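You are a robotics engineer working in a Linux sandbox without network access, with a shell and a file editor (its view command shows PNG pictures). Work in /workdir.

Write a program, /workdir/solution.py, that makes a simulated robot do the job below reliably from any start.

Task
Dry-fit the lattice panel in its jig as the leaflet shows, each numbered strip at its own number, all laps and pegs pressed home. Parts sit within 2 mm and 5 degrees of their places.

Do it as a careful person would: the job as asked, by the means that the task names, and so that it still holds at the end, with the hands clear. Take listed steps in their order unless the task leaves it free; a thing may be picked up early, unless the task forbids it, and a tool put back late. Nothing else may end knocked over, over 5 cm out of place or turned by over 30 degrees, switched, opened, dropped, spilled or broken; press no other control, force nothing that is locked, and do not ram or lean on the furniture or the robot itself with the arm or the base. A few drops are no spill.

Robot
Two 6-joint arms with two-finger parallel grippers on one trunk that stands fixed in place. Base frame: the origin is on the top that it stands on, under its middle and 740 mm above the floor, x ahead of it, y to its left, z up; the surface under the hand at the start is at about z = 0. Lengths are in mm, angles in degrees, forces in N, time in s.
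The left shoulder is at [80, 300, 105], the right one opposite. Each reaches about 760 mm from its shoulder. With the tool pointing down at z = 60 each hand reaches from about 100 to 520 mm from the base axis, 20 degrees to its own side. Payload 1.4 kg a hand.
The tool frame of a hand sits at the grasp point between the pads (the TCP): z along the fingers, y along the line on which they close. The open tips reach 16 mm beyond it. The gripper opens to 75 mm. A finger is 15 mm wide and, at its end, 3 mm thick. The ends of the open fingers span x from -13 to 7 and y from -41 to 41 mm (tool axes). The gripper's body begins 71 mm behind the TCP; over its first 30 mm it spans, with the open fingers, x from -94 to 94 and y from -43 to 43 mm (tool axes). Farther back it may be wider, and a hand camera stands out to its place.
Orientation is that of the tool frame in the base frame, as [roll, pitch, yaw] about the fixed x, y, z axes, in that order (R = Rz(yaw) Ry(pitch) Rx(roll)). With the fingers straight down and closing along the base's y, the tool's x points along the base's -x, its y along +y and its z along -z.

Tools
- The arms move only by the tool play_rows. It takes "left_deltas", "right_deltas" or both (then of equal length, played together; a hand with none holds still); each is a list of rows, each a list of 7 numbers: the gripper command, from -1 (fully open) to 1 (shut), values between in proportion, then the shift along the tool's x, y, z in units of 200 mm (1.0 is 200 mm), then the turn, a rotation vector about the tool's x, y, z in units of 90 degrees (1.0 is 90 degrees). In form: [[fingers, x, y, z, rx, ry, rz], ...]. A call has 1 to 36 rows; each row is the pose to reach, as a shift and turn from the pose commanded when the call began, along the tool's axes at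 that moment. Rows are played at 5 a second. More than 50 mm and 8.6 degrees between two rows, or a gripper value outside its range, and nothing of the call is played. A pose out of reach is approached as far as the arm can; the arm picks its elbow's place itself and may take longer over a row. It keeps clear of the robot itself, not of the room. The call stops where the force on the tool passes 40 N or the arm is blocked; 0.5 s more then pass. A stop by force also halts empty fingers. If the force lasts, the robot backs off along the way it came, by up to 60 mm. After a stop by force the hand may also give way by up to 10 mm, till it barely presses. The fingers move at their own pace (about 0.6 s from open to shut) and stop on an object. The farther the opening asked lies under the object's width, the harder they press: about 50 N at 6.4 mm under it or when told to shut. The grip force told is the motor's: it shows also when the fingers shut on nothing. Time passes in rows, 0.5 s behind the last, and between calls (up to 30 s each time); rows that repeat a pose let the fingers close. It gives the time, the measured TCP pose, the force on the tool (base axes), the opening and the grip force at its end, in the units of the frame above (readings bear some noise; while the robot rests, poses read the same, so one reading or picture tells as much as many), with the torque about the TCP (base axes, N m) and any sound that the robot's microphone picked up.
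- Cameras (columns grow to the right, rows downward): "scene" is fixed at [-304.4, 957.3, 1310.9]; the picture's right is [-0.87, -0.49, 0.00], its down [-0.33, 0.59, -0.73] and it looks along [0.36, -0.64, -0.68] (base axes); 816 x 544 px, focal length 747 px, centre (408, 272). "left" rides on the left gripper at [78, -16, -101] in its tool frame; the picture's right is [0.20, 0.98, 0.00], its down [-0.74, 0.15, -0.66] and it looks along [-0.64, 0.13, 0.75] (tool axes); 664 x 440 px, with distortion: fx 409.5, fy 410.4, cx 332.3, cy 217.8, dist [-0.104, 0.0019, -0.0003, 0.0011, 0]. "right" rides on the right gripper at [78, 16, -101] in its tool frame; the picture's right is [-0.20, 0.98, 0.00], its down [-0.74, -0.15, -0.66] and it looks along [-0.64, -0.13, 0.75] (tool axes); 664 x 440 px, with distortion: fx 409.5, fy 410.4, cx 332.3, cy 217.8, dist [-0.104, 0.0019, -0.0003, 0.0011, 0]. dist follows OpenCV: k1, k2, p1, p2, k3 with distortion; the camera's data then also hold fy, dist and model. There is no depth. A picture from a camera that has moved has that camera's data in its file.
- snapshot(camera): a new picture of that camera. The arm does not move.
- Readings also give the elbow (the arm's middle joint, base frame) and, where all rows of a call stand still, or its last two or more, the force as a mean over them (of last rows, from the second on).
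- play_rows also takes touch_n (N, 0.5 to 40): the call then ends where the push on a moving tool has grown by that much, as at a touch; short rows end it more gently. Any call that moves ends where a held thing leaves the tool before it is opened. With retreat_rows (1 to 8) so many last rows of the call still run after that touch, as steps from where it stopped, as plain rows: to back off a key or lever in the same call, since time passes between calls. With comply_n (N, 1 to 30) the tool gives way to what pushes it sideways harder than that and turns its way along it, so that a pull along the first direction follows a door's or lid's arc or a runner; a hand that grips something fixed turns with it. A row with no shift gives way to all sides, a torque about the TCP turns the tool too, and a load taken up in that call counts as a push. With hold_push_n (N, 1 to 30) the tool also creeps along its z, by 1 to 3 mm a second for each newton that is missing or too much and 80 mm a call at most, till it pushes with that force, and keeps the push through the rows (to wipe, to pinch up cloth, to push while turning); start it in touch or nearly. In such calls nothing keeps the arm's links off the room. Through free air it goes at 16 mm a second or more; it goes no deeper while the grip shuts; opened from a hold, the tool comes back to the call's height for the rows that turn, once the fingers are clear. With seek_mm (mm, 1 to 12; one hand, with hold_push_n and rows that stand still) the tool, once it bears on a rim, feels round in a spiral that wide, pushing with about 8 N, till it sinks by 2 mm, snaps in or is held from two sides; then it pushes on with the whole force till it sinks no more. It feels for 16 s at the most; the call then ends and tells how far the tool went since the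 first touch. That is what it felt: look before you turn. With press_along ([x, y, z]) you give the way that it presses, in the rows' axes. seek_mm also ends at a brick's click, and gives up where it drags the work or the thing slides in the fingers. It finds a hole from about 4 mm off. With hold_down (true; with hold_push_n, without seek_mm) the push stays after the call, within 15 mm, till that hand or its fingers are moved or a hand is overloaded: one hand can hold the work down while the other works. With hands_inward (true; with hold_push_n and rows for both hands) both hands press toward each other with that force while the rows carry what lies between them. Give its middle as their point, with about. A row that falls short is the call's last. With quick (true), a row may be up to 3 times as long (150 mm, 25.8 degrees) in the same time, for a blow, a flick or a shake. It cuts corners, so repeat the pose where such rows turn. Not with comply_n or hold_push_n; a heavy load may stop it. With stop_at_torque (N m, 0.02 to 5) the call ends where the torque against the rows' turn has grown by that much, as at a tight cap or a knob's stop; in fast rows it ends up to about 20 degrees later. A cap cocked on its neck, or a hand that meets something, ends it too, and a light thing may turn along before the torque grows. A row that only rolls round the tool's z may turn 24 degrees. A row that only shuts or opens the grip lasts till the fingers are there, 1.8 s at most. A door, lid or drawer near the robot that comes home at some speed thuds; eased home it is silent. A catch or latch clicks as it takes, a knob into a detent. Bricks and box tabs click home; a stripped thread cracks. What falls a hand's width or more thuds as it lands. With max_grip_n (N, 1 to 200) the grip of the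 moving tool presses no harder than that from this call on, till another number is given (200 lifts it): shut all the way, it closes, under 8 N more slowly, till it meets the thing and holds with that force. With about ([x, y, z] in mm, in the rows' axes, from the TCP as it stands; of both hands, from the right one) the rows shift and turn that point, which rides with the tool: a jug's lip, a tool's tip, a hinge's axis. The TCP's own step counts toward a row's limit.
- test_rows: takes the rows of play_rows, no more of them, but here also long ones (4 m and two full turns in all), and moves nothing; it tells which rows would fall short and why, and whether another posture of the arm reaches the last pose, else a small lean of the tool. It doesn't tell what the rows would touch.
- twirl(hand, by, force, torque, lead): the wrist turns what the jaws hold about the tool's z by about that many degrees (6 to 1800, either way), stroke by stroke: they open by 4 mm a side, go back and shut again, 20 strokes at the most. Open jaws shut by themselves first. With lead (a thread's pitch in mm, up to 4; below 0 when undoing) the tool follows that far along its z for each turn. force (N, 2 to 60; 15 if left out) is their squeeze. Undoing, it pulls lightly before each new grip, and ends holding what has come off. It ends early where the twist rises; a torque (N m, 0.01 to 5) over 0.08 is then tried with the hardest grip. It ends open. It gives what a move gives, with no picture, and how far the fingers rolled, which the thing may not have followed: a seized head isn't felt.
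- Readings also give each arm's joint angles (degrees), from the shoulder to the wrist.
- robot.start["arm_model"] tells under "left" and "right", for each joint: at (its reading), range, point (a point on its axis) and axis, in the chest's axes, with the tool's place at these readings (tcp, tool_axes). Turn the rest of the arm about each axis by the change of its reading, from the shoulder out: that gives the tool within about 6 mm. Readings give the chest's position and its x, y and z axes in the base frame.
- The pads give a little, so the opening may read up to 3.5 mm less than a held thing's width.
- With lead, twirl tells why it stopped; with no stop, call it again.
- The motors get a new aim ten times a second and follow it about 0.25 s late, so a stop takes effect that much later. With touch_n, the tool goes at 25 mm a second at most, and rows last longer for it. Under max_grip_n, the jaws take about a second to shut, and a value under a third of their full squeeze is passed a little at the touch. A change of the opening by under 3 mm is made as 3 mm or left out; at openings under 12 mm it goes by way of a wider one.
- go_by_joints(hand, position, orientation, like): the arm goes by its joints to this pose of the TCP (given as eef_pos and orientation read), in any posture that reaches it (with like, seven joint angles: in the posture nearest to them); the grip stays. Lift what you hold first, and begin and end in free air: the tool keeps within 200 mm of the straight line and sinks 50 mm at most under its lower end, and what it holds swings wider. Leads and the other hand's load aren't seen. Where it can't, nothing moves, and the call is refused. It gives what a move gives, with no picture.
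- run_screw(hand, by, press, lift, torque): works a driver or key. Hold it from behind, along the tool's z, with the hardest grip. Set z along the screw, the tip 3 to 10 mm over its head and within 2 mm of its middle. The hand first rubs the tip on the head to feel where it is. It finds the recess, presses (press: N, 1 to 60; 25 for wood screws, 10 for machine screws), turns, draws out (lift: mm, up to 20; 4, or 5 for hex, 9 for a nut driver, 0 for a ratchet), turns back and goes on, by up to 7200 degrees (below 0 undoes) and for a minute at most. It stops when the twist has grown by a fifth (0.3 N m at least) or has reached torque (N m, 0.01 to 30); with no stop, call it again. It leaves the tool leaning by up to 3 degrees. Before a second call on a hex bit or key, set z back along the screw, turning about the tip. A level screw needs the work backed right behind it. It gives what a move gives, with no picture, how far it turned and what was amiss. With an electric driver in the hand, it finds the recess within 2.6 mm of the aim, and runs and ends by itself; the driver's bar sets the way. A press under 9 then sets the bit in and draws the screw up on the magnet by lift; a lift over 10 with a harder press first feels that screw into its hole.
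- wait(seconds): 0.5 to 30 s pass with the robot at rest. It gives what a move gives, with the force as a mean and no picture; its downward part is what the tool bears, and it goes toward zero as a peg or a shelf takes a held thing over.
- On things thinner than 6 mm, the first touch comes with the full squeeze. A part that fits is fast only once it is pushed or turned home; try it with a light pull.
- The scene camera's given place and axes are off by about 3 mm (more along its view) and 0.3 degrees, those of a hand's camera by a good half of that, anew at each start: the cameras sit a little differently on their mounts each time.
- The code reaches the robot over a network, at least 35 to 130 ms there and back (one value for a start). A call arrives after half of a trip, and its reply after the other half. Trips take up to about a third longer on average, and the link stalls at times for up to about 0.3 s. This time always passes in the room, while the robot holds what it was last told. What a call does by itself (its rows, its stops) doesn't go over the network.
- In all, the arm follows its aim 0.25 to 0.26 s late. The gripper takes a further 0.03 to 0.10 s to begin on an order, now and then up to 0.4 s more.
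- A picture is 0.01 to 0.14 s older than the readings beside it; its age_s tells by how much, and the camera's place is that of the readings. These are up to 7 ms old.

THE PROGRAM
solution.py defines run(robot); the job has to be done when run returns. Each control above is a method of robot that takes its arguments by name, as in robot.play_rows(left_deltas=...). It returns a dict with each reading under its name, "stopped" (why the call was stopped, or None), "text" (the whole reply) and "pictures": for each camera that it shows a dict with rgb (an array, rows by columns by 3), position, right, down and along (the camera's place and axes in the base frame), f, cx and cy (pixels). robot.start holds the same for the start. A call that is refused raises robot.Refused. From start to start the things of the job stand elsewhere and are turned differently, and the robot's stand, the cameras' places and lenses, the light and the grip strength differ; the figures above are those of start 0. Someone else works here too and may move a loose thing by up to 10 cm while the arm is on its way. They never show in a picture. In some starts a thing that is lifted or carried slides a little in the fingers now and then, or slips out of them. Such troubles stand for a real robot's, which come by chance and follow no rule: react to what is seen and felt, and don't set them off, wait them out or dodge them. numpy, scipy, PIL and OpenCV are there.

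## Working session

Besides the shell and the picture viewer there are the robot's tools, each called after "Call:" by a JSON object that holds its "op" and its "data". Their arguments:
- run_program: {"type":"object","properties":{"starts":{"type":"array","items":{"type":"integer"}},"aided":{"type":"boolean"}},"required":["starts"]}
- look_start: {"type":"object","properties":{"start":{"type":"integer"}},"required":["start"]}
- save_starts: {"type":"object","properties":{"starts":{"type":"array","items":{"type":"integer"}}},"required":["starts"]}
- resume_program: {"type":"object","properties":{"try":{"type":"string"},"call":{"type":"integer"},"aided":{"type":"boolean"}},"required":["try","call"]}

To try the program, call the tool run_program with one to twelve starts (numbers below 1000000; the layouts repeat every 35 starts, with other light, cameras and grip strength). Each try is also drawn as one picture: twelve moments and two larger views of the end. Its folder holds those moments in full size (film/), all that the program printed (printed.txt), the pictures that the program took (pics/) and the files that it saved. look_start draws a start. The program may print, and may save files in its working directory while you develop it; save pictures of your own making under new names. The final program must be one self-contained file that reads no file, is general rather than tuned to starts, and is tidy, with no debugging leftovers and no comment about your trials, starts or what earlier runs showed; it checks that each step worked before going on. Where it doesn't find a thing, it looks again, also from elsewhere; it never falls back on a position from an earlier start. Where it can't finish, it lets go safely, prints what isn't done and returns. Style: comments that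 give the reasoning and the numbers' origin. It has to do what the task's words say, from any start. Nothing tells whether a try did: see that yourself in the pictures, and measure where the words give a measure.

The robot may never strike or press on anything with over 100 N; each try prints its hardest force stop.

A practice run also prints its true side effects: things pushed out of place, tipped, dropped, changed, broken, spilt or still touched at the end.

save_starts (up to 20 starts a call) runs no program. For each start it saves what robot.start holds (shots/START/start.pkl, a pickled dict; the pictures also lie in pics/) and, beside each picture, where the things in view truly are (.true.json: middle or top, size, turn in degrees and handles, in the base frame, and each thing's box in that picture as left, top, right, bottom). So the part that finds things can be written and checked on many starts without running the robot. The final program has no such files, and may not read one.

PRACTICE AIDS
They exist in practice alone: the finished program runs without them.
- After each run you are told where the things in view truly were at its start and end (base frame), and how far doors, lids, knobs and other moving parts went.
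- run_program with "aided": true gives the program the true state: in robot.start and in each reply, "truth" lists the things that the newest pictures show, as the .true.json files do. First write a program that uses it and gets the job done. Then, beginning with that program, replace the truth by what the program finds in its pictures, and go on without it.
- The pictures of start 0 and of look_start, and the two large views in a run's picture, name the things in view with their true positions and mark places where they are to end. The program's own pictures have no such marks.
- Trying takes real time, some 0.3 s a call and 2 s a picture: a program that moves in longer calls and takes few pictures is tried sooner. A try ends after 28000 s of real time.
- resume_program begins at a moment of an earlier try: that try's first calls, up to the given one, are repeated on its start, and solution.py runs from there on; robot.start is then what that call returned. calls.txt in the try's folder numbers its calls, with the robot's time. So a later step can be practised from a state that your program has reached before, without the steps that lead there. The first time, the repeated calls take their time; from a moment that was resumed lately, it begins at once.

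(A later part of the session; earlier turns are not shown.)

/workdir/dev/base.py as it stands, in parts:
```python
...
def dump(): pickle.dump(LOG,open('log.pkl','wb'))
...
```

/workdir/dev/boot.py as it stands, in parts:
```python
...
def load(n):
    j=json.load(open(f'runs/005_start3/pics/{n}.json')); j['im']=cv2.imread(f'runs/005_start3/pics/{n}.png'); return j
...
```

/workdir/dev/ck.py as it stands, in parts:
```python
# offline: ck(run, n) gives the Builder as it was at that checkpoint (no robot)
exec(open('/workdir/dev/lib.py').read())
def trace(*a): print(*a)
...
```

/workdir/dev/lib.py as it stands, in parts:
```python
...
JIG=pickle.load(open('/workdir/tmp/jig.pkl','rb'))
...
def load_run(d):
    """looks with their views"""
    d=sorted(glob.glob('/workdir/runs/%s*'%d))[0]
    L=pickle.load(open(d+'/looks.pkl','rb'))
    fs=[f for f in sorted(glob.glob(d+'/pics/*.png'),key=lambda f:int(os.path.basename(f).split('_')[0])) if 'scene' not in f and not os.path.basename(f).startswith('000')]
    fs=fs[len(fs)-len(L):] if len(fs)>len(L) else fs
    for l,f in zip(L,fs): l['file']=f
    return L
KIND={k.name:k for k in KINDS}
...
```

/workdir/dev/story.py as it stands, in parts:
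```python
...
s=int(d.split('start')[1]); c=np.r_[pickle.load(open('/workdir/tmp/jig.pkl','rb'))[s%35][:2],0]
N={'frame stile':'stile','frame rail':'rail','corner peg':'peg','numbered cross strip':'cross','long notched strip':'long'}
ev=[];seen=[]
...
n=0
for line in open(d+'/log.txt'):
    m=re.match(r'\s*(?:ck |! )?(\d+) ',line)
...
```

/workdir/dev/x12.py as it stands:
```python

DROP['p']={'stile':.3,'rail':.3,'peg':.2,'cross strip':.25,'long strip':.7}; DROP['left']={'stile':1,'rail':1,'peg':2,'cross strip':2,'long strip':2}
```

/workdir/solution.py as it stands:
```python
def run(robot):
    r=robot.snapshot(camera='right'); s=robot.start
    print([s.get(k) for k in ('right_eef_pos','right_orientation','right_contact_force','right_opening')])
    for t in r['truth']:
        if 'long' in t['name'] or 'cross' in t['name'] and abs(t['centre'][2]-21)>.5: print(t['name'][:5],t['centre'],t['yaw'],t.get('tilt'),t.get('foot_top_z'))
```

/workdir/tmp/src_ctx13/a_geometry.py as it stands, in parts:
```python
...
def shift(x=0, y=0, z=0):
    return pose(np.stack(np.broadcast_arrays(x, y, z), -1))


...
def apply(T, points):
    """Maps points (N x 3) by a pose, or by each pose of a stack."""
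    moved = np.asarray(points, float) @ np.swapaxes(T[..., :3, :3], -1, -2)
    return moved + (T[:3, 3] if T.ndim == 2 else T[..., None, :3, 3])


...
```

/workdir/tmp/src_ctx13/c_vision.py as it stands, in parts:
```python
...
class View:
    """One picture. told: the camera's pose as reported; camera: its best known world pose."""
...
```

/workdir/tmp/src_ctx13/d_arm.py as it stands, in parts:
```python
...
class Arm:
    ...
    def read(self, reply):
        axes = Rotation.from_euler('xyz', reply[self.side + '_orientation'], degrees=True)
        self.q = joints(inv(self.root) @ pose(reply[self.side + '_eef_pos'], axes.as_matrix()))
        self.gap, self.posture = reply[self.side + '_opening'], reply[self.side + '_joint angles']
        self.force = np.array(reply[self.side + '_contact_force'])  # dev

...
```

```bash
cd /workdir; cat > dev/inhand.py <<'EOF'
# in-hand fits of aided runs against the truth
exec(open('/workdir/dev/lib.py').read())
import re
N={'frame stile':'stile','frame rail':'rail','corner peg':'peg','numbered cross strip':'cross strip','long notched strip':'long strip'}
R=[]
for d in sorted(glob.glob('/workdir/runs/04[145678]_*')):
    if not os.path.exists(d+'/log.txt'): continue
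    s=int(d.split('start')[1]); c=np.r_[JIG[s%35][:2],0.]; L={l['n']:l for l in pickle.load(open(d+'/looks.pkl','rb'))}
    for line in open(d+'/log.txt'):
        if 'in hand' not in line: continue
        v=[float(x) for x in re.findall(r'-?\d+\.?\d*(?:e-?\d+)?',line[:line.index('in hand')].split()[-1]+line[line.index('in hand'):])]
        l=L.get(int(v[0]))
        if l is None or not l['load'] or len(v)!=17: continue
        k=KIND[l['load'][0]]; M=l['camera']@inv(l['mount'])@l['load'][1]@shift(z=k.height/2)
        ts=[(apply(inv(M),[np.array(t['centre'])-c])[0],t.get('tilt',0)) for t in l['truth'] or [] if N.get(t['name'])==k.name]
        if not ts: continue
        e,tl=min(ts,key=lambda x:norm(x[0]))
        if norm(e)>25 or 30<tl<150: continue
        R.append((d[-11:].replace('_start','/'),int(v[0]),k.name,e,tl,np.array(v[1:9]),np.array(v[9:])))
pickle.dump(R,open('/workdir/tmp/inhand.pkl','wb'))
for name in KIND:
    r=[x for x in R if x[2]==name]; E=np.array([x[3] for x in r])
    acc=[x for x in r if x[6][6]>max(x[5][6]+.1,.52) and norm(x[6][:3])<6]
    print(name,len(r),'z pct',np.percentile(E[:,2],[1,10,50,90,99]).round(1),'x',np.percentile(E[:,0],[1,99]).round(1),'still share',np.percentile([x[5][6] for x in r],[10,50]).round(2),'slid accepted',len(acc))
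    print('   ','; '.join('true %.0f,%.0f/%d fit %.0f,%.0f/%.0f %.2f>%.2f'%(x[3][0],x[3][2],x[4],x[6][0],x[6][2],x[6][4],x[6][6],x[5][6]) for x in acc[:12]))
EOF
python3 dev/inhand.py
```

```text
stile 197 z pct [-6.3 -2.5 -0.3  0.7  1.1] x [-2.7  3.2] still share [0.56 0.69] slid accepted 10
    true -1,-8/6 fit 0,-4/6 0.53>0.16; true 1,-3/2 fit 0,-2/1 0.68>0.47; true 0,-1/5 fit 0,-1/5 0.65>0.17; true 3,-6/0 fit 1,-2/-0 0.70>0.56; true -0,-3/2 fit 0,-1/-3 0.71>0.48; true -1,-3/4 fit 0,-0/3 0.68>0.50; true 1,-4/4 fit 0,-3/3 0.62>0.19; true -0,-5/3 fit 0,-2/3 0.74>0.60; true -1,0/1 fit -1,-1/0 0.67>0.56; true -2,-7/7 fit -2,-5/8 0.69>0.28
rail 226 z pct [-3.1 -1.8 -0.6  0.5  1.9] x [-2.6  2.4] still share [0.5  0.65] slid accepted 6
    true 1,-1/3 fit 2,-0/-3 0.54>0.38; true -0,0/3 fit 0,2/-4 0.54>0.32; true 2,4/0 fit 1,3/0 0.78>0.47; true -5,-1/1 fit -6,1/-0 0.65>0.41; true 2,-1/2 fit 2,-1/2 0.57>0.43; true 2,-1/3 fit 2,-1/2 0.54>0.43
peg 347 z pct [-3.  -0.7  0.2  1.2  2.1] x [-2.1  2.1] still share [0.   0.47] slid accepted 10
    true 1,-1/0 fit 0,-0/0 0.62>0.50; true -0,-0/0 fit 0,-0/-0 0.64>0.43; true -0,-1/1 fit -2,-2/3 0.78>0.67; true -1,1/0 fit 1,-2/-2 0.53>0.42; true 2,-2/0 fit 2,-2/1 0.53>0.41; true 1,-0/0 fit 0,-2/-3 0.76>0.63; true 0,0/0 fit 0,0/-0 0.80>0.64; true -0,-2/178 fit -2,-3/3 0.61>0.49; true -0,-0/0 fit -0,0/0 0.76>0.65; true -0,-0/0 fit -1,-0/-2 0.66>0.55
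cross strip 613 z pct [-3.7 -0.8  0.1  1.2  2.1] x [-2.4  2.3] still share [0.32 0.57] slid accepted 16
    true 1,0/1 fit 3,-2/-1 0.55>0.43; true 2,-2/0 fit 3,-5/-5 0.65>0.43; true 1,1/6 fit 2,-1/-3 0.62>0.51; true -0,-0/0 fit 1,-2/-1 0.62>0.51; true 5,-4/3 fit 5,-3/-8 0.56>0.34; true 6,-5/4 fit 5,-3/-6 0.56>0.37; true 0,1/0 fit 2,-2/-1 0.59>0.48; true 1,-0/0 fit 2,-2/-1 0.64>0.52; true 2,-5/1 fit 2,-5/-2 0.73>0.46; true 0,0/1 fit -2,-2/0 0.78>0.67; true -2,-1/1 fit -3,-3/-0 0.80>0.65; true 2,-2/0 fit 3,-3/6 0.69>0.50
long strip 140 z pct [-3.2 -1.4 -0.2  0.8  1.3] x [-6.   1.4] still share [0.21 0.31] slid accepted 1
    true 1,-1/9 fit -0,-3/-1 0.75>0.63
```

```bash
cd /workdir && awk '$1>=655 && $1<=701 {printf "%s:%s%s ", $1, int($2), ($4=="play_rows"?"":substr($4,1,1))}' runs/049_start130/calls.txt; echo; python3 - <<'EOF'
exec(open('/workdir/dev/lib.py').read())
for n in (712,719,723,742,749,752,777,808,831,856,867,877):
    p=json.load(open('/workdir/runs/049_start130/pics/%d_right.json'%n)); p['rgb']=np.zeros((440,664,3)); v=View(p); T=v.told@inv(MOUNTS['right'])
    print(n,T[:3,3].round(1),Rotation.from_matrix(T[:3,:3]).as_euler('xyz',degrees=True).round(1))
EOF
```

```text
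655:1292g 656:1292s 657:1294 658:1295 659:1297 660:1298 661:1299 662:1301 663:1301s 664:1304 665:1305g 666:1305s 667:1306 668:1307 669:1308 670:1310 671:1314 672:1318 673:1320 674:1324 675:1325 676:1326 677:1327 678:1328 679:1330 680:1331 681:1332 682:1333 683:1336 684:1337g 685:1337s 686:1339 687:1340 688:1342 689:1343 690:1344 691:1346 692:1346s 693:1350 694:1351g 695:1351s 696:1352 697:1354 698:1354 699:1356 700:1357 701:1358 
712 [ 461.2 -206.6   62.3] [179.1   8.  -89.6]
719 [ 459.4 -205.3   60.1] [178.8   7.9 -89.5]
723 [ 328.9 -207.9   68.6] [-179.9    8.3  -89.7]
742 [ 498.9 -205.6   64.6] [179.7   7.9 -89.4]
749 [ 499.1 -207.2   61.6] [178.8   7.8 -89.7]
752 [ 292.8 -207.9   65.5] [179.4   8.1 -89.6]
777 [ 293.5 -207.1   66.9] [179.5   7.8 -89.5]
808 [ 293.6 -207.5   67.1] [179.6   7.9 -89.6]
831 [ 293.6 -207.6   65.7] [179.3   7.8 -89.5]
856 [ 273.4 -473.    54.5] [-177.7    8.6  150.7]
867 [120.6  13.6  57.2] [-179.7    8.8  -59.3]
877 [112.5 -29.3  57. ] [-179.1    9.2  -89.2]
```

```bash
cd /workdir && wc -l src/* && cat src/h_handling.py
```

```text
    85 src/a_geometry.py
   289 src/b_things.py
   233 src/c_vision.py
   405 src/d_arm.py
   372 src/e_finding.py
   206 src/f_planning.py
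   405 src/g_workshop.py
   331 src/h_handling.py
   454 src/j_job.py
  2780 total
# ------------------------------------------------------------------------------------------------
# Taking parts up and putting them down
# ------------------------------------------------------------------------------------------------

GRASPS = {kind: grasps(kind) for kind in STANCES}
REGRASP = 5  # costs as much as a grasp that leans by 45 degrees or is 90 mm off the middle
SPARE = 9  # how much wider than a part the fingers open, at the least
WAITING = 80  # how far back a hand stands from a part that the other one holds


class Handler(Workshop):
    """Takes parts from one pose to another, by way of others where no one grasp will do."""

    def ways_to_hold(self, arm, part, T, held, spare=SPARE, turned=True):
        """For each grasp (a tool pose on the part) with the part at T: cost, tool pose, opening.

        turned: whether a grasp may be turned in the ways that leave the part alike.
        """
        kind = part.kind
        tools = T @ kind.alike[:None if turned else 1, None] @ held
        costs, q = strain(arm, tools)
        openings, usable = np.zeros(costs.shape), np.isfinite(costs)
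        if usable.any():
            space = self.space(arm, part)
            # The fingertips go down to 1.5 mm over rack or fence; the room beside them and around
            # the arm shows in the gap that is left a little higher up.
            way = np.vstack([arm.solve(up(tools[usable], height)) for height in (0, 6, HOVER)])
            widths = kind.span(held[0]) + spare + np.array([0, 5, 11])
            low, higher, above = np.stack([space.clearance(way, width).reshape(3, -1)
                                           for width in widths], 1)
            low = np.minimum.accumulate(low)  # or they might shut on a neighbour as well
            tight = (21 / higher.clip(.1, 7) - 3 + 60 / above.clip(4, 15) - 4 + [[2], [.6], [0]]
                     + np.where((low > .5) & (above > 2), 0, np.inf))
            costs[usable] += tight.min(0)
            openings[usable] = widths[tight.argmin(0)]
            frames = links(q[usable])
            pushing = q[usable] + torques(frames, frames[5][:, :3, 3], (0, 0, -kind.firm)) \
                / arm.STIFFNESS
            costs[usable] += (6 - arm.allowance(pushing, kind.width)).clip(0) / 2
        best = costs.argmin(0), np.arange(len(held))
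        return costs[best], tools[best], openings[best]

    def grasp_costs(self, part, T, choice=None, spare=SPARE):
        """By arm and grasp, for the usual grasps or another choice of them."""
        held, costs = choice or GRASPS[part.kind]
        return np.array([self.ways_to_hold(arm, part, T, held, spare)[0] + costs / 2
                         for arm in self.arms])

    def varied(self, costs):
        """After a setback the costs are blurred, so as not to fail in the same way again."""
        return costs + RANDOM.uniform(0, 2 * min(self.setbacks, 3), costs.shape)

    def feet(self):
        return [capsule(*apply(arm.calibration.root, [(0, 0, -105), (0, 0, 0)]), 50)
                for arm in self.arms]

    def stopovers(self, part):
        """Poses in which a part can be left standing, to be taken anew."""
        kind = part.kind
        count = 6000
        places = apply(self.base, RANDOM.uniform((0, -500, 0), (500, 500, 0), (count, 3)))
        spots = shift(*places.T[:2]) @ turn(Z, 15 * RANDOM.integers(24, size=count))
        xs = np.linspace(-1, 1, 21) * (kind.length / 2 + 10)
        ys = np.array([-1, 1, -1, 0, 1]) * (kind.width / 2 + np.array([9, 9, 3, 0, 3]))
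        points = apply(spots, list(itertools.product(xs, ys, [0])))
        x0, x1, y0, y1 = BENCH_AREA
        keep = ((points[..., :2] > (x0 + 20, y0)) & (points[..., :2] < (x1, y1))).all((1, 2))
        spots, points = spots[keep], points[keep]
        # Only the bench, the fixture and the fitted frame are firm enough to stand on.
        firm = FIXTURE + [each.thing for each in self.parts
                          if each.fitted and each.kind in (STILE, RAIL) and kind.upright is not PEG]
        heights = heights_of(firm, points).reshape(-1, len(xs), len(ys))
        tops = heights.max((1, 2))
        borne = (heights[:, :, 2:] > tops[:, None, None] - .3).all(2)
        keep = np.all([borne[:, (side * xs > .15 * kind.length) & (side * xs < .3 * kind.length)]
                       .any(1) for side in (-1, 1)], 0)
        spots, points = up(spots, tops)[keep], points[keep] + tops[keep, None, None] * (0, 0, 1)
        blocks = blocks_of([thing for thing in self.things(part)
                            if not any(thing[1] is T for _, T in firm)])
        room = Space(None, blocks + self.body() + self.feet()).distance(points.reshape(-1, 3))
        return spots[room.reshape(len(spots), -1).min(1) > 8][:250]

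    def plan(self, part, goal):
        """The best next move for a part: cost, arm, grasp, and the goal or a stopover."""
        def best(costs):
            arm, grasp = np.unravel_index(costs.argmin(), costs.shape)
            return costs.min(), self.arms[arm], GRASPS[part.kind][0][grasp]

        start, end = self.varied(self.grasp_costs(part, part.pose)), self.grasp_costs(part, goal)
        options = [(*best(start + end), goal)]
        if options[0][0] > start.min() + end.min() + REGRASP:
            spots = self.stopovers(part)
            held, costs = GRASPS[part.kind]
            tools = spots.reshape(-1, 1, 1, 4, 4) @ part.kind.alike[:, None] @ held
            rough = np.stack([strain(arm, tools)[0].min(1) + costs / 2 for arm in self.arms], 1)
            rough = (rough + start).min((1, 2)) + (rough + end).min((1, 2))
            for k in np.argsort(rough)[:40]:
                if rough[k] + REGRASP < min(option[0] for option in options):
                    there = self.grasp_costs(part, spots[k])
                    cost, arm, grasp = best(start + there)
                    options.append((cost + (there + end).min() + REGRASP, arm, grasp, spots[k]))
        return min(options, key=lambda option: option[0])

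    def hover(self, part, arm, held, opening):
        """Goes over a tool pose on a part, and has a last look at the part from there."""
        name = part.kind.name
        self.travel(arm, arm.solve(up(part.pose @ held, HOVER)), opening)
        before = part.pose  # dev
        view = self.look(arm)
        if not self.recheck(view, part):
            self.take_stock(view)
            raise Trouble(f'the {name} is not where it was')
        trace('refit', untwist(inv(before) @ part.pose))
        return view

    @staticmethod
    def take_hold(arm, part, T, held):
        """Shuts the fingers on a part at T; gives its pose in the tool, or None if they missed."""
        opening = arm.opening
        arm.grip(0)
        miss = untwist(inv(T @ held) @ arm.tool)
        trace('gripped', miss, arm.gap, arm.force)
        seat = inv(squared(held) @ twist(miss * (1, 0, 1, 0, 1, 0)))  # the pads centre the part
        if arm.holds(part, seat):
            return seat
        arm.grip(opening)
        return None

    def pick(self, part, arm, grasp, spare=SPARE):
        """Takes a part up, once a last look has shown it in place and with room beside it."""
        kind = part.kind
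        _, (tool,), (opening,) = self.ways_to_hold(arm, part, part.pose, grasp[None], spare)
        held = inv(part.pose) @ tool
        view = self.hover(part, arm, held, opening)
        survey = Survey(view, self.things())
        if survey.coloured(STILE, survey.rim(survey.silhouette(kind, part.pose))) > .08:
            self.take_stock(view)
            raise Trouble(f'something lies beside the {kind.name}')
        tool = part.pose @ held
        aim = arm.descend(tool, (24, 16, 7, 0))
        # At long reach friction alone may hold it up; for a lying peg it has to touch the ground.
        if arm.tool[2, 3] > tool[2, 3] + 2.5 or kind is LYING_PEG:
            arm.move(up(aim, -3))
        if arm.tool[2, 3] > tool[2, 3] + 3:
            raise Trouble(f'the fingers did not get down beside the {kind.name}')
        seat = self.take_hold(arm, part, part.pose, held)
        if seat is None:
            self.lose(part)
            raise Trouble(f'the fingers did not close on the {kind.name}')
        arm.load, part.pose, part.fitted = (part, seat), None, False
        arm.move(up(tool, HOVER), step=5)
        self.look_in_hand(arm)

    def shoves(self, part):
        """Shifts, in a part's axes, that bring it into the open or nearer; the best first."""
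        balls = part_balls(part.kind, shift(z=4))
        space, options = Space(None, self.blocks(part) + self.feet()), []
        headings = [0, 180] + [side * heading for side in (-1, 1) for heading in range(60, 121, 15)]
        for heading, length in itertools.product(headings, (30, 55, 80, 105, 180, 260)):
            way = length * turn(Z, heading)[:3, X]
            gaps = np.array([space.distance(apply(part.pose, balls[:, :3] + share * way))
                             for share in np.linspace(0, 1, 20)]) - balls[:, 3]
            # It must not come closer to anything than it is, nor than 12 mm, as it may turn.
            if gaps.min() > min(gaps[0].min() - 1, 12):
                T = part.pose @ pose(way)
                away = min(norm((arm.calibration.root - T)[:2, 3]) for arm in self.arms)
                options.append((min(self.grasp_costs(part, T).min(), 30) + length / 30
                                + abs(away - 300) / 20 - min(gaps[-1].min(), 30) / 5,
                                way * min(105 / length, 1)))  # a long way is gone in stages
        return [way for _, way in sorted(options, key=lambda option: option[0])]

    def plan_shove(self, part):
        """The arm, the tool pose beside the part and the shift for a shove; None if there is none.

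        Shut fingers need room on one side only, and may lean any way, which adds reach.
        """
        kind, count = part.kind, 8000
        yaw, tilt, lean = (RANDOM.uniform(-span, span, count) for span in (180, 62, 45))
        hands, fingers = turn(Z, yaw) @ turn(X, tilt) @ DOWN @ turn(Y, lean), finger_balls(0)
        tips = apply(hands, list(itertools.product((-6, 5.5), (-2.7, 2.7), [TIP])))
        # The lower they push, the less a part is apt to tip; a flat one is in no danger of that.
        heights = RANDOM.uniform(2, max((kind.height - 5) * (kind.width > kind.height), 2), count)
        hands = up(pose(-tips[np.arange(count), tips[..., 2].argmin(1)]) @ hands, heights)
        for way in self.shoves(part)[:8]:
            ahead, options = unit(way), []
            rim = .5 / np.abs(ahead[:2] / (kind.length, kind.width)).max()
            held = pose(-np.outer(rim + RANDOM.uniform(4, 34, count), ahead)) @ hands
            gaps = Space(None, kind.shape.blocks).distance(np.vstack(apply(held, fingers[:, :3])))
            close = np.abs((gaps.reshape(count, -1) - fingers[:, 3]).min(1) - 5.5) < 2.5
            tools = part.pose @ pose(np.outer((0, .5, 1), way + 5 * ahead))[:, None] @ held[close]
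            for arm in self.arms:
                costs, q = strain(arm, tools)
                costs = costs.max(0) + (lean[close] / 20) ** 2 + (tilt[close] / 20) ** 2
                space = self.space(arm, part)
                options += itertools.islice(
                    ((costs[k], arm, held[close][k], way) for k in np.argsort(costs)[:60]
                     if np.isfinite(costs[k]) and space.clearance(q[:, k], 0).min() > 1), 1)
            if options:
                return min(options, key=lambda option: option[0])[1:]
        return None

    def shove(self, part):
        """Pushes a part that can't be grasped where it is; says whether there was a way to."""
        plan = self.plan_shove(part)
        if plan:
            arm, held, way = plan
            trace('shove', untwist(part.pose), untwist(held), way)
            self.hover(part, arm, held, 0)
            held = inv(part.pose) @ arm.descend(part.pose @ held, (22, 10, 0))
            part.pose = part.pose @ pose(way)
            past = part.pose @ pose(5 * unit(way)) @ held
            self.lose(part)  # how far it turns isn't known, so it is looked for anew
            arm.move(past, step=4)
            arm.move(past @ inv(held) @ pose(-8 * unit(way)) @ held)
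            arm.move(up(arm.planned, HOVER), step=6)
        return bool(plan)

    def plan_meeting(self, giver, taker):
        """Where in the air the other hand can take a toppled part by what should be its top.

        Gives the giver's posture, the taker's as it waits, and its tool pose on the part.
        """
        part, seat = giver.load
        kind, given, count = part.kind.upright, inv(seat @ part.kind.origin), 20000
        held, costs = GRASPS[kind]
        held = (kind.alike[:, None] @ held).reshape(-1, 4, 4)
        ours, theirs = hand_balls(giver.side, giver.gap), hand_balls(taker.side, kind.width + 15)
        gaps = (norm(apply(held, theirs[:, :3])[:, :, None] - apply(given, ours[:, :3]), axis=3)
                - theirs[:, 3:] - ours[:, 3]).min((1, 2))
        costs = np.resize(costs, len(held)) + np.where(gaps > 2, 150 / gaps.clip(2, 45), np.inf)
        picks = RANDOM.choice(np.argsort(costs)[:20], count)
        spots = self.base @ pose(RANDOM.uniform((200, -120, 110), (400, 120, 260), (count, 3)),
                                 Rotation.from_quat(RANDOM.normal(size=(count, 4))).as_matrix())
        back = shift(z=(0, -WAITING))[:, None]
        ours, theirs = giver.solve(spots @ given @ back), taker.solve(spots @ held[picks] @ back)
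        room = leeway(np.vstack([ours, theirs])).min(0)
        costs = costs[picks] + np.where(room > 6, 60 / room.clip(6), np.inf) + spots[:, 2, 3] / 50
        for k in np.argsort(costs)[:min(np.isfinite(costs).sum(), 200)]:
            space = self.space(giver, low=FENCE)
            if space.clearance(ours[:, k], 75, (part.kind, seat)).min() > 20 and \
                    self.space(taker, q=ours[0, k]).clearance(theirs[1:, k], 75)[0] > 12 and \
                    self.space(taker).clearance(theirs[:, k], 75).min() > 25:
                return ours[0, k], theirs[1, k], held[picks[k]]
        raise Trouble(f'the {kind.name} can not be passed to the other hand as it is held')

    def hand_over(self, giver):
        """Rights a toppled part by passing it to the other hand, as no wrist turns far enough."""
        taker, (part, seat) = self.other(giver), giver.load
        kind = part.kind.upright
        # Either end of a peg will do as its top, so that is the free one.
        seats = seat @ part.kind.alike
        seat = seats[(inv(seats @ part.kind.origin)[:, Z] @ (0, 0, TIP, 1)).argmin()]
        giver.load = part, seat
        offering, waiting, held = self.plan_meeting(giver, taker)
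        self.travel(giver, offering)
        self.travel(taker, waiting, kind.width + 30, alone=False)
        giver.relax()  # which also tells whether the part is still there
        T = giver.tool @ seat @ part.kind.origin
        taker.move(T @ held, step=4)
        taken = self.take_hold(taker, Part(kind), T, held)
        if taken is None:
            taker.move(taker.planned @ shift(z=-WAITING))
            raise Trouble(f'the other hand did not get hold of the {kind.name}')
        part.kind, giver.load, taker.load = kind, None, (part, taken)
        giver.grip(giver.gap + 20)
        giver.move(giver.planned @ shift(z=-WAITING))
        self.look_in_hand(taker)

    def look_in_hand(self, arm):
        """Looks past the held part, and measures how it sits in the fingers.

        It may be a little off along itself from the start; it may also have slid and swung.
        """
        part, seat = arm.load
        view = self.look(arm)
        pinch = pose((0, 0, TIP - 4), seat[:3, :3])
        frame = view.camera @ inv(arm.calibration.mount) @ pinch
        shows = .01 if part.kind is LONG else 1  # from above, a long strip is the same all along
        still, slid = (Fit(view, view.hand[1:], view.hand[:1] + self.things(), frame,
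                           variances(along * shows, .4, down, .2, swing, .25))
                       for along, down, swing in ((1.2, .25, .3), (2.5, 2.5, 3.5)))
        trace('in hand', still.x, still.share, still.count, '|', slid.x, slid.share, slid.count)
        fit = slid if slid.share > max(still.share + .1, .52) and norm(slid.x[:3]) < 6 else still
        if fit.share > .4:
            seat = pinch @ twist(fit.x) @ inv(pinch) @ seat
            arm.load = part, twist(untwist(seat))  # or rounding errors would treble each time

    def bring(self, arm, T):
        """Carries the held part over T; returns the pose, of those alike, that it is to get."""
        part, seat = arm.load
        (cost,), (tool,), _ = self.ways_to_hold(arm, part, up(T, 2.5), inv(seat)[None])
        tool = up(tool, -2.5)
        if np.isinf(cost):
            raise Trouble(f'the {part.kind.name} can not be brought there as it is held')
        self.travel(arm, arm.solve(up(tool, HOVER)))
        self.look_in_hand(arm)
        return tool @ seat

    def set_down(self, arm, T):
        """Stands the held part on a level surface."""
        T = self.bring(arm, T)
        arm.move(up(arm.descend(T @ inv(arm.load[1]), (20, 11, 5)), -1), step=2)
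        arm.exert(T, np.array([(0, 0, -2, 0)] * 2))
        trace('down', arm.offset(T), arm.force)
        if arm.offset(T)[Z] > 4:
            raise Trouble(f'something is in the way of the {arm.load[0].kind.name}')
        self.release(arm, T @ twist(arm.offset(T) * (1, 1, 0, 0, 0, 1)))

    def lay_down(self, arm):
        """The last resort: lowers the held part onto whatever is under it, and lets go."""
        part, seat = arm.load
        corners = apply(arm.tool @ seat, part.kind.shape.corners)
        gap = (corners[:, 2] - heights_of(self.things(), corners)).min()
        arm.move(up(arm.planned, -gap), step=4)
        self.release(arm, arm.tool @ seat)

    def release(self, arm, T):
        part, seat = arm.load
        arm.relax()
        arm.load, part.pose = None, T
        arm.grip(part.kind.span(inv(seat)) + SPARE)
        arm.move(up(arm.planned, HOVER), step=6)

    def withdraw(self, arm):
        """Lifts a hand straight up, if it is down among the parts."""
        arm.relax()
        lowest = (arm.tool @ arm.load[1] if arm.load else arm.tool @ shift(z=TIP))[2, 3]
        if lowest < 56:  # the pegs reach up to 47
            arm.move(up(arm.planned, min(56 - lowest, HOVER + 2)), step=5)
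```

```bash
cd /workdir && cat src/j_job.py
```

```text
# ------------------------------------------------------------------------------------------------
# The job
# ------------------------------------------------------------------------------------------------

def in_jig(part):
    return (np.abs(part_balls(part.kind, part.pose)[:, :2]) < np.add(POCKET, 10)).all(1).any()


def hole_under(part):
    """The corner in whose hole a loose peg stands or leans, or None. Lying there, it is lower."""
    x, y, z = middle(part.kind, part.pose)[:3, 3]
    return next((T for T in CORNERS
                 if part.kind.upright is PEG and z > 37 and norm(T[:2, 3] - (x, y)) < 12), None)


def crowds(part, other):
    ours, theirs = (part_balls(each.kind, each.pose) for each in (part, other))
    return (norm(ours[:, None, :3] - theirs[:, :3], axis=2) - ours[:, 3:] - theirs[:, 3]).min() < 20


class Fitter(Handler):
    """Works held parts into their places by touch, and checks by sight that they are home."""

    def wiggle(self, arm, T, push, side, along=0):
        """Pushes the held part down at T while it is rubbed to and fro, in all directions in turn.

        The wrist gives 4 mm to a newton, so forces decide where the part goes rather than aims.
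        The strokes die away, which leaves it in their middle.
        """
        part, seat = arm.load
        arm.plan = arm.solve(T @ inv(seat), arm.heading)
        t = np.arange(1, 19)
        heading = RANDOM.uniform(0, 2 * np.pi) + t * np.pi / t[-1]
        size = side * np.minimum(t / 3, (t[-1] - t) / 8).clip(0, 1)
        stroke = size * np.sin(t * np.pi / 2)
        twisting = size * np.sin(t * 2 * np.pi / 3) * .3 * part.kind.length / 1000
        arm.exert(T, np.c_[stroke * np.cos(heading) + along, stroke * np.sin(heading),
                           np.full(len(t), -push), twisting])

    def press(self, arm, T, seat, force):
        """Presses down on what is at seat in the tool; returns its height over T after that.

        The push is eased off first, as the arm bends under it in a way that isn't read.
        """
        for push, rows in ((force, 4), (3, 2)):
            here = T @ pose((inv(T) @ arm.tool @ seat)[:3, 3].clip((-1, -1, 0), (1, 1, 99)))
            arm.plan = arm.solve(here @ inv(seat), arm.heading)
            arm.exert(here, np.outer(np.minimum(np.arange(1, rows + 1) / (rows - 1), 1),
                                     (0, 0, -push, 0)))
        return (inv(T) @ arm.tool @ seat)[Z, 3]

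    def tip_in(self, arm, T, attempt):
        """Puts a rail in one end first, and levels it with that end pushed against the stile.

        Slid about level on the laps, it would drag the loose stiles together. In case they have
        moved, further attempts take the ends in turn and begin farther in.
        """
        unseat, ends = inv(arm.load[1]), np.array([-1, 1])
        room = leeway(arm.solve(up(T, 29) @ turn(Y, 5 * ends) @ unseat))
        end = ends[room.argmin() if attempt % 2 and room.min() > 1 else room.argmax()]
        # The high end is turned 1 mm toward the fence, whose chamfer leads it in.
        T = T @ shift(y=-.5) @ turn(Z, .5 * end)
        # Tipped by 5 degrees, the low end comes down on the fence, clear of the stile; from there
        # it is drawn into the corner of the stile's lap and shoulder.
        landing, corner = (T @ shift(*at) @ turn(Y, 5 * end) @ unseat
                           for at in ((-(4 + 3 * attempt) * end, -1.7, 10.4), (0, .3, 7.2)))
        trim = inv(landing) @ arm.descend(landing, (19, 14, 8, 3, 0))
        note('', arm.offset(T))
        arm.exert(T, np.array([(0, 0, -1.5, 0)] * 2))
        if arm.offset(T)[Z] > 12.5:
            raise Trouble('the rail has landed on a stile')
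        arm.exert(T, np.array([(2 * end, 1, -1.2, 0)] * (5 + attempt)), corner @ trim)
        note('>', arm.offset(T))
        arm.exert(T, np.array([(3 * end, -.8, -.5, .05 * end)] * 7), up(T, 2) @ unseat @ trim)
        note('t', arm.offset(T))
        for side in (1.5, 2, 2.5):
            if (height := arm.offset(T)[Z]) > 4.7:
                self.wiggle(arm, up(T, height), 3, side, end)
                note('~', arm.offset(T))
        if arm.offset(T)[Z] > 4.7:
            raise Trouble('the rail has caught on a stile')

    def sink(self, arm, step, T):
        """Works the held part down, ledge by ledge."""
        seat, centre = arm.load[1], np.zeros(2)
        tool = arm.descend(T @ inv(seat), step.ledges[0] + np.array([10, 6, 3]))
        note('', arm.offset(T))
        for ledge in (*step.ledges, 0):
            # On a ledge the height reads up to 2 mm low; 4.5 mm beyond it the push is about 4 N.
            passed = max(ledge - 3.3, 3)
            if arm.offset(T)[Z] > passed:
                arm.move(up(tool, max(ledge - 4.5, -1.5)), step=2.5)
                note('v', arm.offset(T))
            stuck = 0
            while (height := arm.offset(T)[Z]) > passed:
                if stuck == 9:
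                    raise Trouble(f'the {step.kind.name} is stuck {height:.0f} mm over its place')
                self.wiggle(arm, T @ shift(*centre, height), 3, 1.5 + .5 * stuck)
                note('~', arm.offset(T))
                centre = (centre - .4 * arm.offset(T)[:2]).clip(-4, 4)
                if step.kind is PEG or stuck in (4, 7):
                    self.press(arm, T, seat, min(step.kind.firm, 20 + stuck))
                    note('p', arm.offset(T))
                stuck += arm.offset(T)[Z] > height - 1.2

    def press_home(self, arm, step, T):
        """Presses until the height reads well within the task's 2 mm."""
        for _ in range(3):
            height = self.press(arm, T, arm.load[1], step.kind.firm)
            note('P', arm.offset(T))
            if height < 1.2:
                return
            self.wiggle(arm, up(T, height), 5, 3)
        raise Trouble(f'the {step.kind.name} does not go home')

    def fit(self, arm, step, place):
        """Fits the held part and lets go of it. If it sticks, it is lifted and offered again."""
        part, _ = arm.load
        for attempt in range(4):
            T = self.bring(arm, place)
            try:
                if step.kind is RAIL:
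                    self.tip_in(arm, T @ shift(y=step.aside), attempt)
                else:
                    # How a long strip sits along the fingers can't be seen, so that is felt for.
                    along = (0, 3, -3, 0)[attempt] * (step.kind is LONG)
                    self.sink(arm, step, T @ shift(along, step.aside))
                self.press_home(arm, step, T)
                break
            except Trouble as trouble:
                if not arm.holds(*arm.load):
                    raise
                # What is nearly home may only sit low in the fingers; the inspection sees to that.
                height = arm.offset(T)[Z]
                if height < (11 if part.kind is PEG else 3):
                    break
                if part.kind is PEG and height < 17:  # it may bind already, and would lift the rail
                    self.release(arm, up(T, height))
                    self.lose(part)
                    raise
                if attempt == 3:
                    raise
                print(f'Trying again, as {trouble}.')
                self.withdraw(arm)
        if step.kind is STILE:  # against its fence, which leaves the most room for the rails
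            arm.exert(T, np.array([(0, -3, -1, 0)] * 3))
        part.fitted, astray = True, norm(arm.offset(T)[:2]) > 5
        self.release(arm, T)
        if part.kind is PEG and astray:  # it may have swung over in the fingers instead
            self.square(part, np.zeros(3))

    def measure(self, parts):
        """Looks at fitted parts from as many sides as it takes; gives the gauge of each."""
        gauges = {part: (PegGauge if part.kind is PEG else Gauge)(part.kind, part.pose)
                  for part in parts}

        def merit(sights):
            shares = np.split(sights, len(doubtful), 1)
            return np.hstack([gauge.merit(share) for gauge, share in zip(doubtful, shares)])

        for _ in range(8 + 2 * sum(part.kind is PEG for part in parts)):
            doubtful = [gauge for gauge in gauges.values() if gauge.doubt() > .8]
            if not doubtful:
                break
            try:
                view = self.look_at(np.vstack([gauge.points for gauge in doubtful]),
                                    distances=(170, 290), variety=.7, merit=merit)
            except Trouble:
                trace('NO VIEW')
                continue
            for part in parts if view.anchored else []:
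                gauges[part].add(view, self.things(part) + view.hand)
        trace('seating', _, *[f'{p.kind.name[:2]}{"?" if g.doubt() > 2 else g.result()[2:5].round(1) if p.kind is PEG else (g.levers @ g.result()).round(1)}{g.doubt():.1f}' for p, g in gauges.items()])
        return gauges

    def reach(self, part, held, costs, shut):
        """Goes over the best of some tool poses on a fitted part; gives arm and pose, or Nones."""
        ways = []
        for arm in self.arms:
            more, tools, openings = self.ways_to_hold(arm, part, part.pose, held,
                                                      SPARE if shut else 20, turned=False)
            ways += [(arm, *way) for way in zip(tools, openings, costs + more)]
        arm, tool, opening, cost = min(ways, key=lambda way: way[-1])
        if np.isinf(cost):
            return None, None
        self.travel(arm, arm.solve(up(tool, HOVER)), 0 if shut else opening)
        self.look(arm)
        return arm, tool

    def tamp(self, part, x, force):
        """Presses on a fitted part with shut fingertips."""
        spot = shift(x, 0, part.kind.height)
        leans, yaws = (a.ravel() for a in np.meshgrid(range(-10, 41, 10), range(0, 360, 15)))
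        # Upright, the tips' middle goes to the spot; leaning, their lower edge does.
        held = (spot @ turn(Z, yaws) @ DOWN @ turn(Y, -leans)
                @ shift(4 * np.sign(leans), 0, -TIP - np.abs(leans) / 40))
        arm, tool = self.reach(part, held, (leans / 20) ** 2, shut=True)
        if arm:
            arm.move(arm.descend(tool, (22, 17, 14)), step=2.5)
            self.press(arm, part.pose @ spot, inv(tool) @ part.pose @ spot, force)
            trace('tamped', part.kind.name, x, (arm.tool - tool)[2, 3])
            self.withdraw(arm)

    def pinch(self, peg, lean):
        """Rights a peg that leans in its hole (by a rotation vector); gives arm and seat."""
        held, costs = GRASPS[PEG]
        held = (PEG.alike[:, None] @ held).reshape(-1, 4, 4)
        left = (peg.pose @ held)[:, :3, Y] @ lean  # the pads can't right it about their own axis
        costs = self.varied(np.resize(costs, len(held))) + left ** 2
        arm, tool = self.reach(peg, held, costs, shut=False)
        if not arm:
            return None, None
        arm.descend(tool, (24, 16, 7, 0))
        trace('pinch', peg.pose[:3, 3], lean, tool[:3, Y] @ lean)
        seat = self.take_hold(arm, peg, peg.pose, inv(peg.pose) @ tool)
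        if seat is None:
            self.lose(peg)
            raise Trouble('a peg is not in its hole')
        return arm, seat

    def square(self, peg, lean):
        """Pinches a fitted peg and lets go of it again."""
        arm, _ = self.pinch(peg, lean)
        if arm:
            arm.relax()
            arm.grip(PEG.width + 20)
            self.withdraw(arm)

    def drive(self, peg, T, height, lean):
        """Presses in a peg that leans part way in its hole. Lifting it would lift the rail."""
        peg.kind, peg.pose, peg.fitted = PEG, up(T, height), False
        arm, seat = self.pinch(peg, lean)
        if not arm:
            raise Trouble('no hand gets at a peg')
        arm.load = peg, seat
        try:
            for side in (1.5, 2, 2.5, 3):
                self.wiggle(arm, up(T, arm.offset(T)[Z]), 3, side)
                note('~', arm.offset(T))
                if self.press(arm, T, seat, PEG.firm) < 3:
                    break
        finally:  # the inspection tells how far it went in
            note('P', arm.offset(T))
            peg.fitted = True
            self.release(arm, T)

    def inspect(self, step):
        """Checks all that is fitted, presses home what stands proud, and rights leaning pegs.

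        A part of this step that still isn't home counts as loose again. Others are returned.
        """
        parts = [part for part in self.parts if part.fitted]
        for last in (False, False, True):
            gauges, seats = self.measure(parts), {}
            for part, gauge in gauges.items():
                seat = gauge.result()
                ends = gauge.ends @ seat
                # Nothing can be deeper than its place: such a fit has found something else.
                if gauge.doubt() > 2 or ends.min() < -3 or ends.max() > 18:
                    if part.kind is PEG and not last:
                        self.square(part, np.zeros(3))  # which tells whether it is there at all
                    continue
                seats[part] = seat
                # The task allows 2 mm and 5 degrees; what was just fitted is held to less.
                height, lean = (1.6, 4) if last or part.kind is not step.kind else (1.3, 2.8)
                if ends.max() < height and norm(seat[3:]) < lean:
                    parts.remove(part)
                elif last:
                    continue
                elif part.kind is not PEG:
                    for x in np.array([-.4, .4])[ends > 1]:
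                        self.tamp(part, x * part.kind.length, 15)
                elif ends.max() < height:
                    self.square(part, seat[3:])
                elif ends.max() < 4:
                    self.tamp(part, 0, PEG.firm)
                else:
                    self.drive(part, part.pose, seat[Z], seat[3:])
        for part in parts:
            if part.kind is step.kind and part.kind is not PEG:
                if part in seats:
                    part.pose, part.fitted = part.pose @ twist(seats[part]), False
                else:
                    self.lose(part)
        return [part for part in parts if part.fitted]


class Builder(Fitter):
    """Follows the leaflet; after any setback it looks again and plans anew."""

    def __init__(self, robot):
        super().__init__(robot)
        self.proud = []  # parts that are in their places, but were not found to be home

    def open_places(self, step):
        return {name: T for name, T in step.places.items()
                if not any(part.fitted and norm(part.pose[:3, 3] - T[:3, 3]) < 12
                           for part in self.parts)}

    def candidates(self, step):
        """The loose parts of a step. If some lie in the jig, and so in the way, only those."""
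        parts = [part for part in self.parts if part.kind.upright is step.kind and not part.fitted]
        self.search(parts)
        if step.kind is CROSS:
            self.read_numbers()
        parts = [part for part in parts if part.loose]
        return [part for part in parts if in_jig(part)] or parts

    def next_move(self, step, parts):
        """The cheapest move toward an open place: part, place, arm, grasp and where to; or None."""
        moves = []
        for name, goal in self.open_places(step).items():
            moves += [(self.plan(part, goal), part, goal) for part in parts
                      if part.kind is step.kind and (step.kind is not CROSS or part.number == name)]
            moves = [move for move in moves if np.isfinite(move[0][0])]
            if moves and not self.setbacks:
                break
        if not moves:
            return None
        (_, arm, grasp, target), part, goal = min(moves, key=lambda move: move[0][0])
        trace('plan', _, part.kind.name, arm.side, untwist(grasp), untwist(part.pose), '->', 'goal' if target is goal else 'stop', untwist(target))
        return part, goal, arm, grasp, target

    def stand_down(self, arm):
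        """Stands the held part wherever that is easy."""
        part, seat = arm.load
        beyond = max(-apply(inv(seat), TIPS)[:, 2].min(), 0)  # the fingers may stand out under it
        spots = up(self.stopovers(part), beyond)
        costs = [self.ways_to_hold(arm, part, up(T, 2.5), inv(seat)[None])[0][0] for T in spots]
        self.set_down(arm, spots[np.argmin(costs + RANDOM.uniform(0, 1, len(costs)))])

    def shift_aside(self, part):
        """Leaves a part upright and in the open, or nearer to that; says whether it could."""
        kind = part.kind
        choices = [(GRASPS[kind], SPARE)]
        # A peg that has rolled against something can still be taken by its ends.
        choices += [(odd_grasps(kind, yaw), 4.5) for yaw in (0, 90)[:1 + (kind is LYING_PEG)]]
        for choice, spare in choices[:1 if kind is PEG else None]:
            costs = self.varied(self.grasp_costs(part, part.pose, choice, spare))
            if np.isfinite(costs.min()):
                index, grasp = np.unravel_index(costs.argmin(), costs.shape)
                arm = self.arms[index]
                trace('aside', kind.name, STANCES.index(kind), untwist(part.pose), untwist(choice[0][grasp]), spare, costs.min())
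                self.pick(part, arm, choice[0][grasp], spare)
                if kind not in KINDS and choice is GRASPS[kind]:
                    self.hand_over(arm)
                    arm = self.other(arm)
                self.stand_down(arm)
                return True
        return self.shove(part)

    def advance(self, step):
        """Moves one part, to its place or toward it."""
        parts = self.candidates(step)
        for part in self.parts:
            if part.loose and (T := hole_under(part)) is not None:
                # In the hole's mouth, it leans by 3.5 degrees for each mm that its middle is off.
                lean = np.cross((0, 0, 3.5), (middle(part.kind, part.pose) - T)[:3, 3])
                self.drive(part, T, 14, lean)
                return
        intruders = [part for part in self.parts if part.loose and in_jig(part)
                     and part.kind is not step.kind]
        move = None if intruders else self.next_move(step, parts)
        if move is None:
            awkward = intruders or [part for part in parts if part.kind is not step.kind
                                    or part.kind is CROSS and part.number is None
                                    or np.isinf(self.grasp_costs(part, part.pose).min())]
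            awkward += [part for part in self.parts if part.loose and part not in awkward
                        and any(crowds(part, each) for each in awkward)]
            if not any(self.shift_aside(part) for part in awkward):
                for part in awkward:  # a fresh look may show them otherwise
                    self.lose(part)
                raise Trouble(f'no {step.kind.name} is found that can be brought to its place')
            return
        part, goal, arm, grasp, target = move
        self.pick(part, arm, grasp)
        if target is goal:
            self.fit(arm, step, goal)
            self.setbacks = 0
        else:
            self.set_down(arm, target)

    def free_hands(self):
        """After a setback: notes what was dropped, and stands down what is still held."""
        for arm in self.arms:
            if arm.load and not arm.holds(*arm.load):
                part, seat = arm.load
                arm.load, part.pose = None, arm.tool @ seat
                trace('DROPPED', part.kind.name, untwist(part.pose))
                self.lose(part)
                self.scan_scene()
            if arm.load or arm.tool[2, 3] < 100:
                self.withdraw(arm)
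            if arm.load:
                self.stand_down(arm)

    def do(self, step):
        """Works at a step until all its parts are seen to be home."""
        for name, T in step.places.items():
            if Space(None, self.feet()).distance(part_balls(step.kind, T)[:, :3]).min() < -4:
                raise Trouble(f"an arm's foot stands in the place of the {name} {step.kind.name}")
        for _ in range(20 + 6 * step.kind.count):
            try:
                checkpoint(self)
                self.free_hands()
                if self.open_places(step):
                    self.advance(step)
                    continue
                self.proud = self.inspect(step)
                if not self.open_places(step):
                    return
            except (Trouble, ValueError) as trouble:  # numpy raises the latter at an empty search
                print(f'Setback: {trouble}.')
                self.setbacks += 1
                if self.setbacks > 10:
                    break
        raise Trouble(f'the {step.kind.name}s could not be fitted')

    def build(self):
        self.begin()
        self.search(self.parts)
        for _ in range(2 * len(STEPS)):  # an inspection may show that an earlier step is undone
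            for step in [step for step in STEPS if self.open_places(step)][:1]:
                self.do(step)

    def finish(self):
        """Stands down what is held, takes the hands away, and tells what isn't done."""
        if self.base is not None:
            for attempt in range(5):
                try:
                    for arm in self.arms:
                        if arm.load and attempt > 2:
                            self.lay_down(arm)
                    self.free_hands()
                    for arm in self.arms[::(-1) ** attempt]:  # one may be in the other's way
                        self.travel(arm, self.parking(arm), 40, alone=False)
                    break
                except Trouble as trouble:
                    print(f'Setback: {trouble}.')
        undone = [f'{step.kind.name} ({name})' for step in STEPS for name in self.open_places(step)]
        undone += [f'a {part.kind.name} may not be home' for part in self.proud]
        print(f'Not done: {", ".join(undone)}.' if undone else 'The panel is fitted.')


def run(robot):
    """Does the job, or as much of it as can be done, and leaves the hands clear."""
    builder = Builder(robot)
    try:
        builder.build()
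    except Trouble as trouble:
        print(f'Giving up: {trouble}.')
    finally:
        builder.finish()
```

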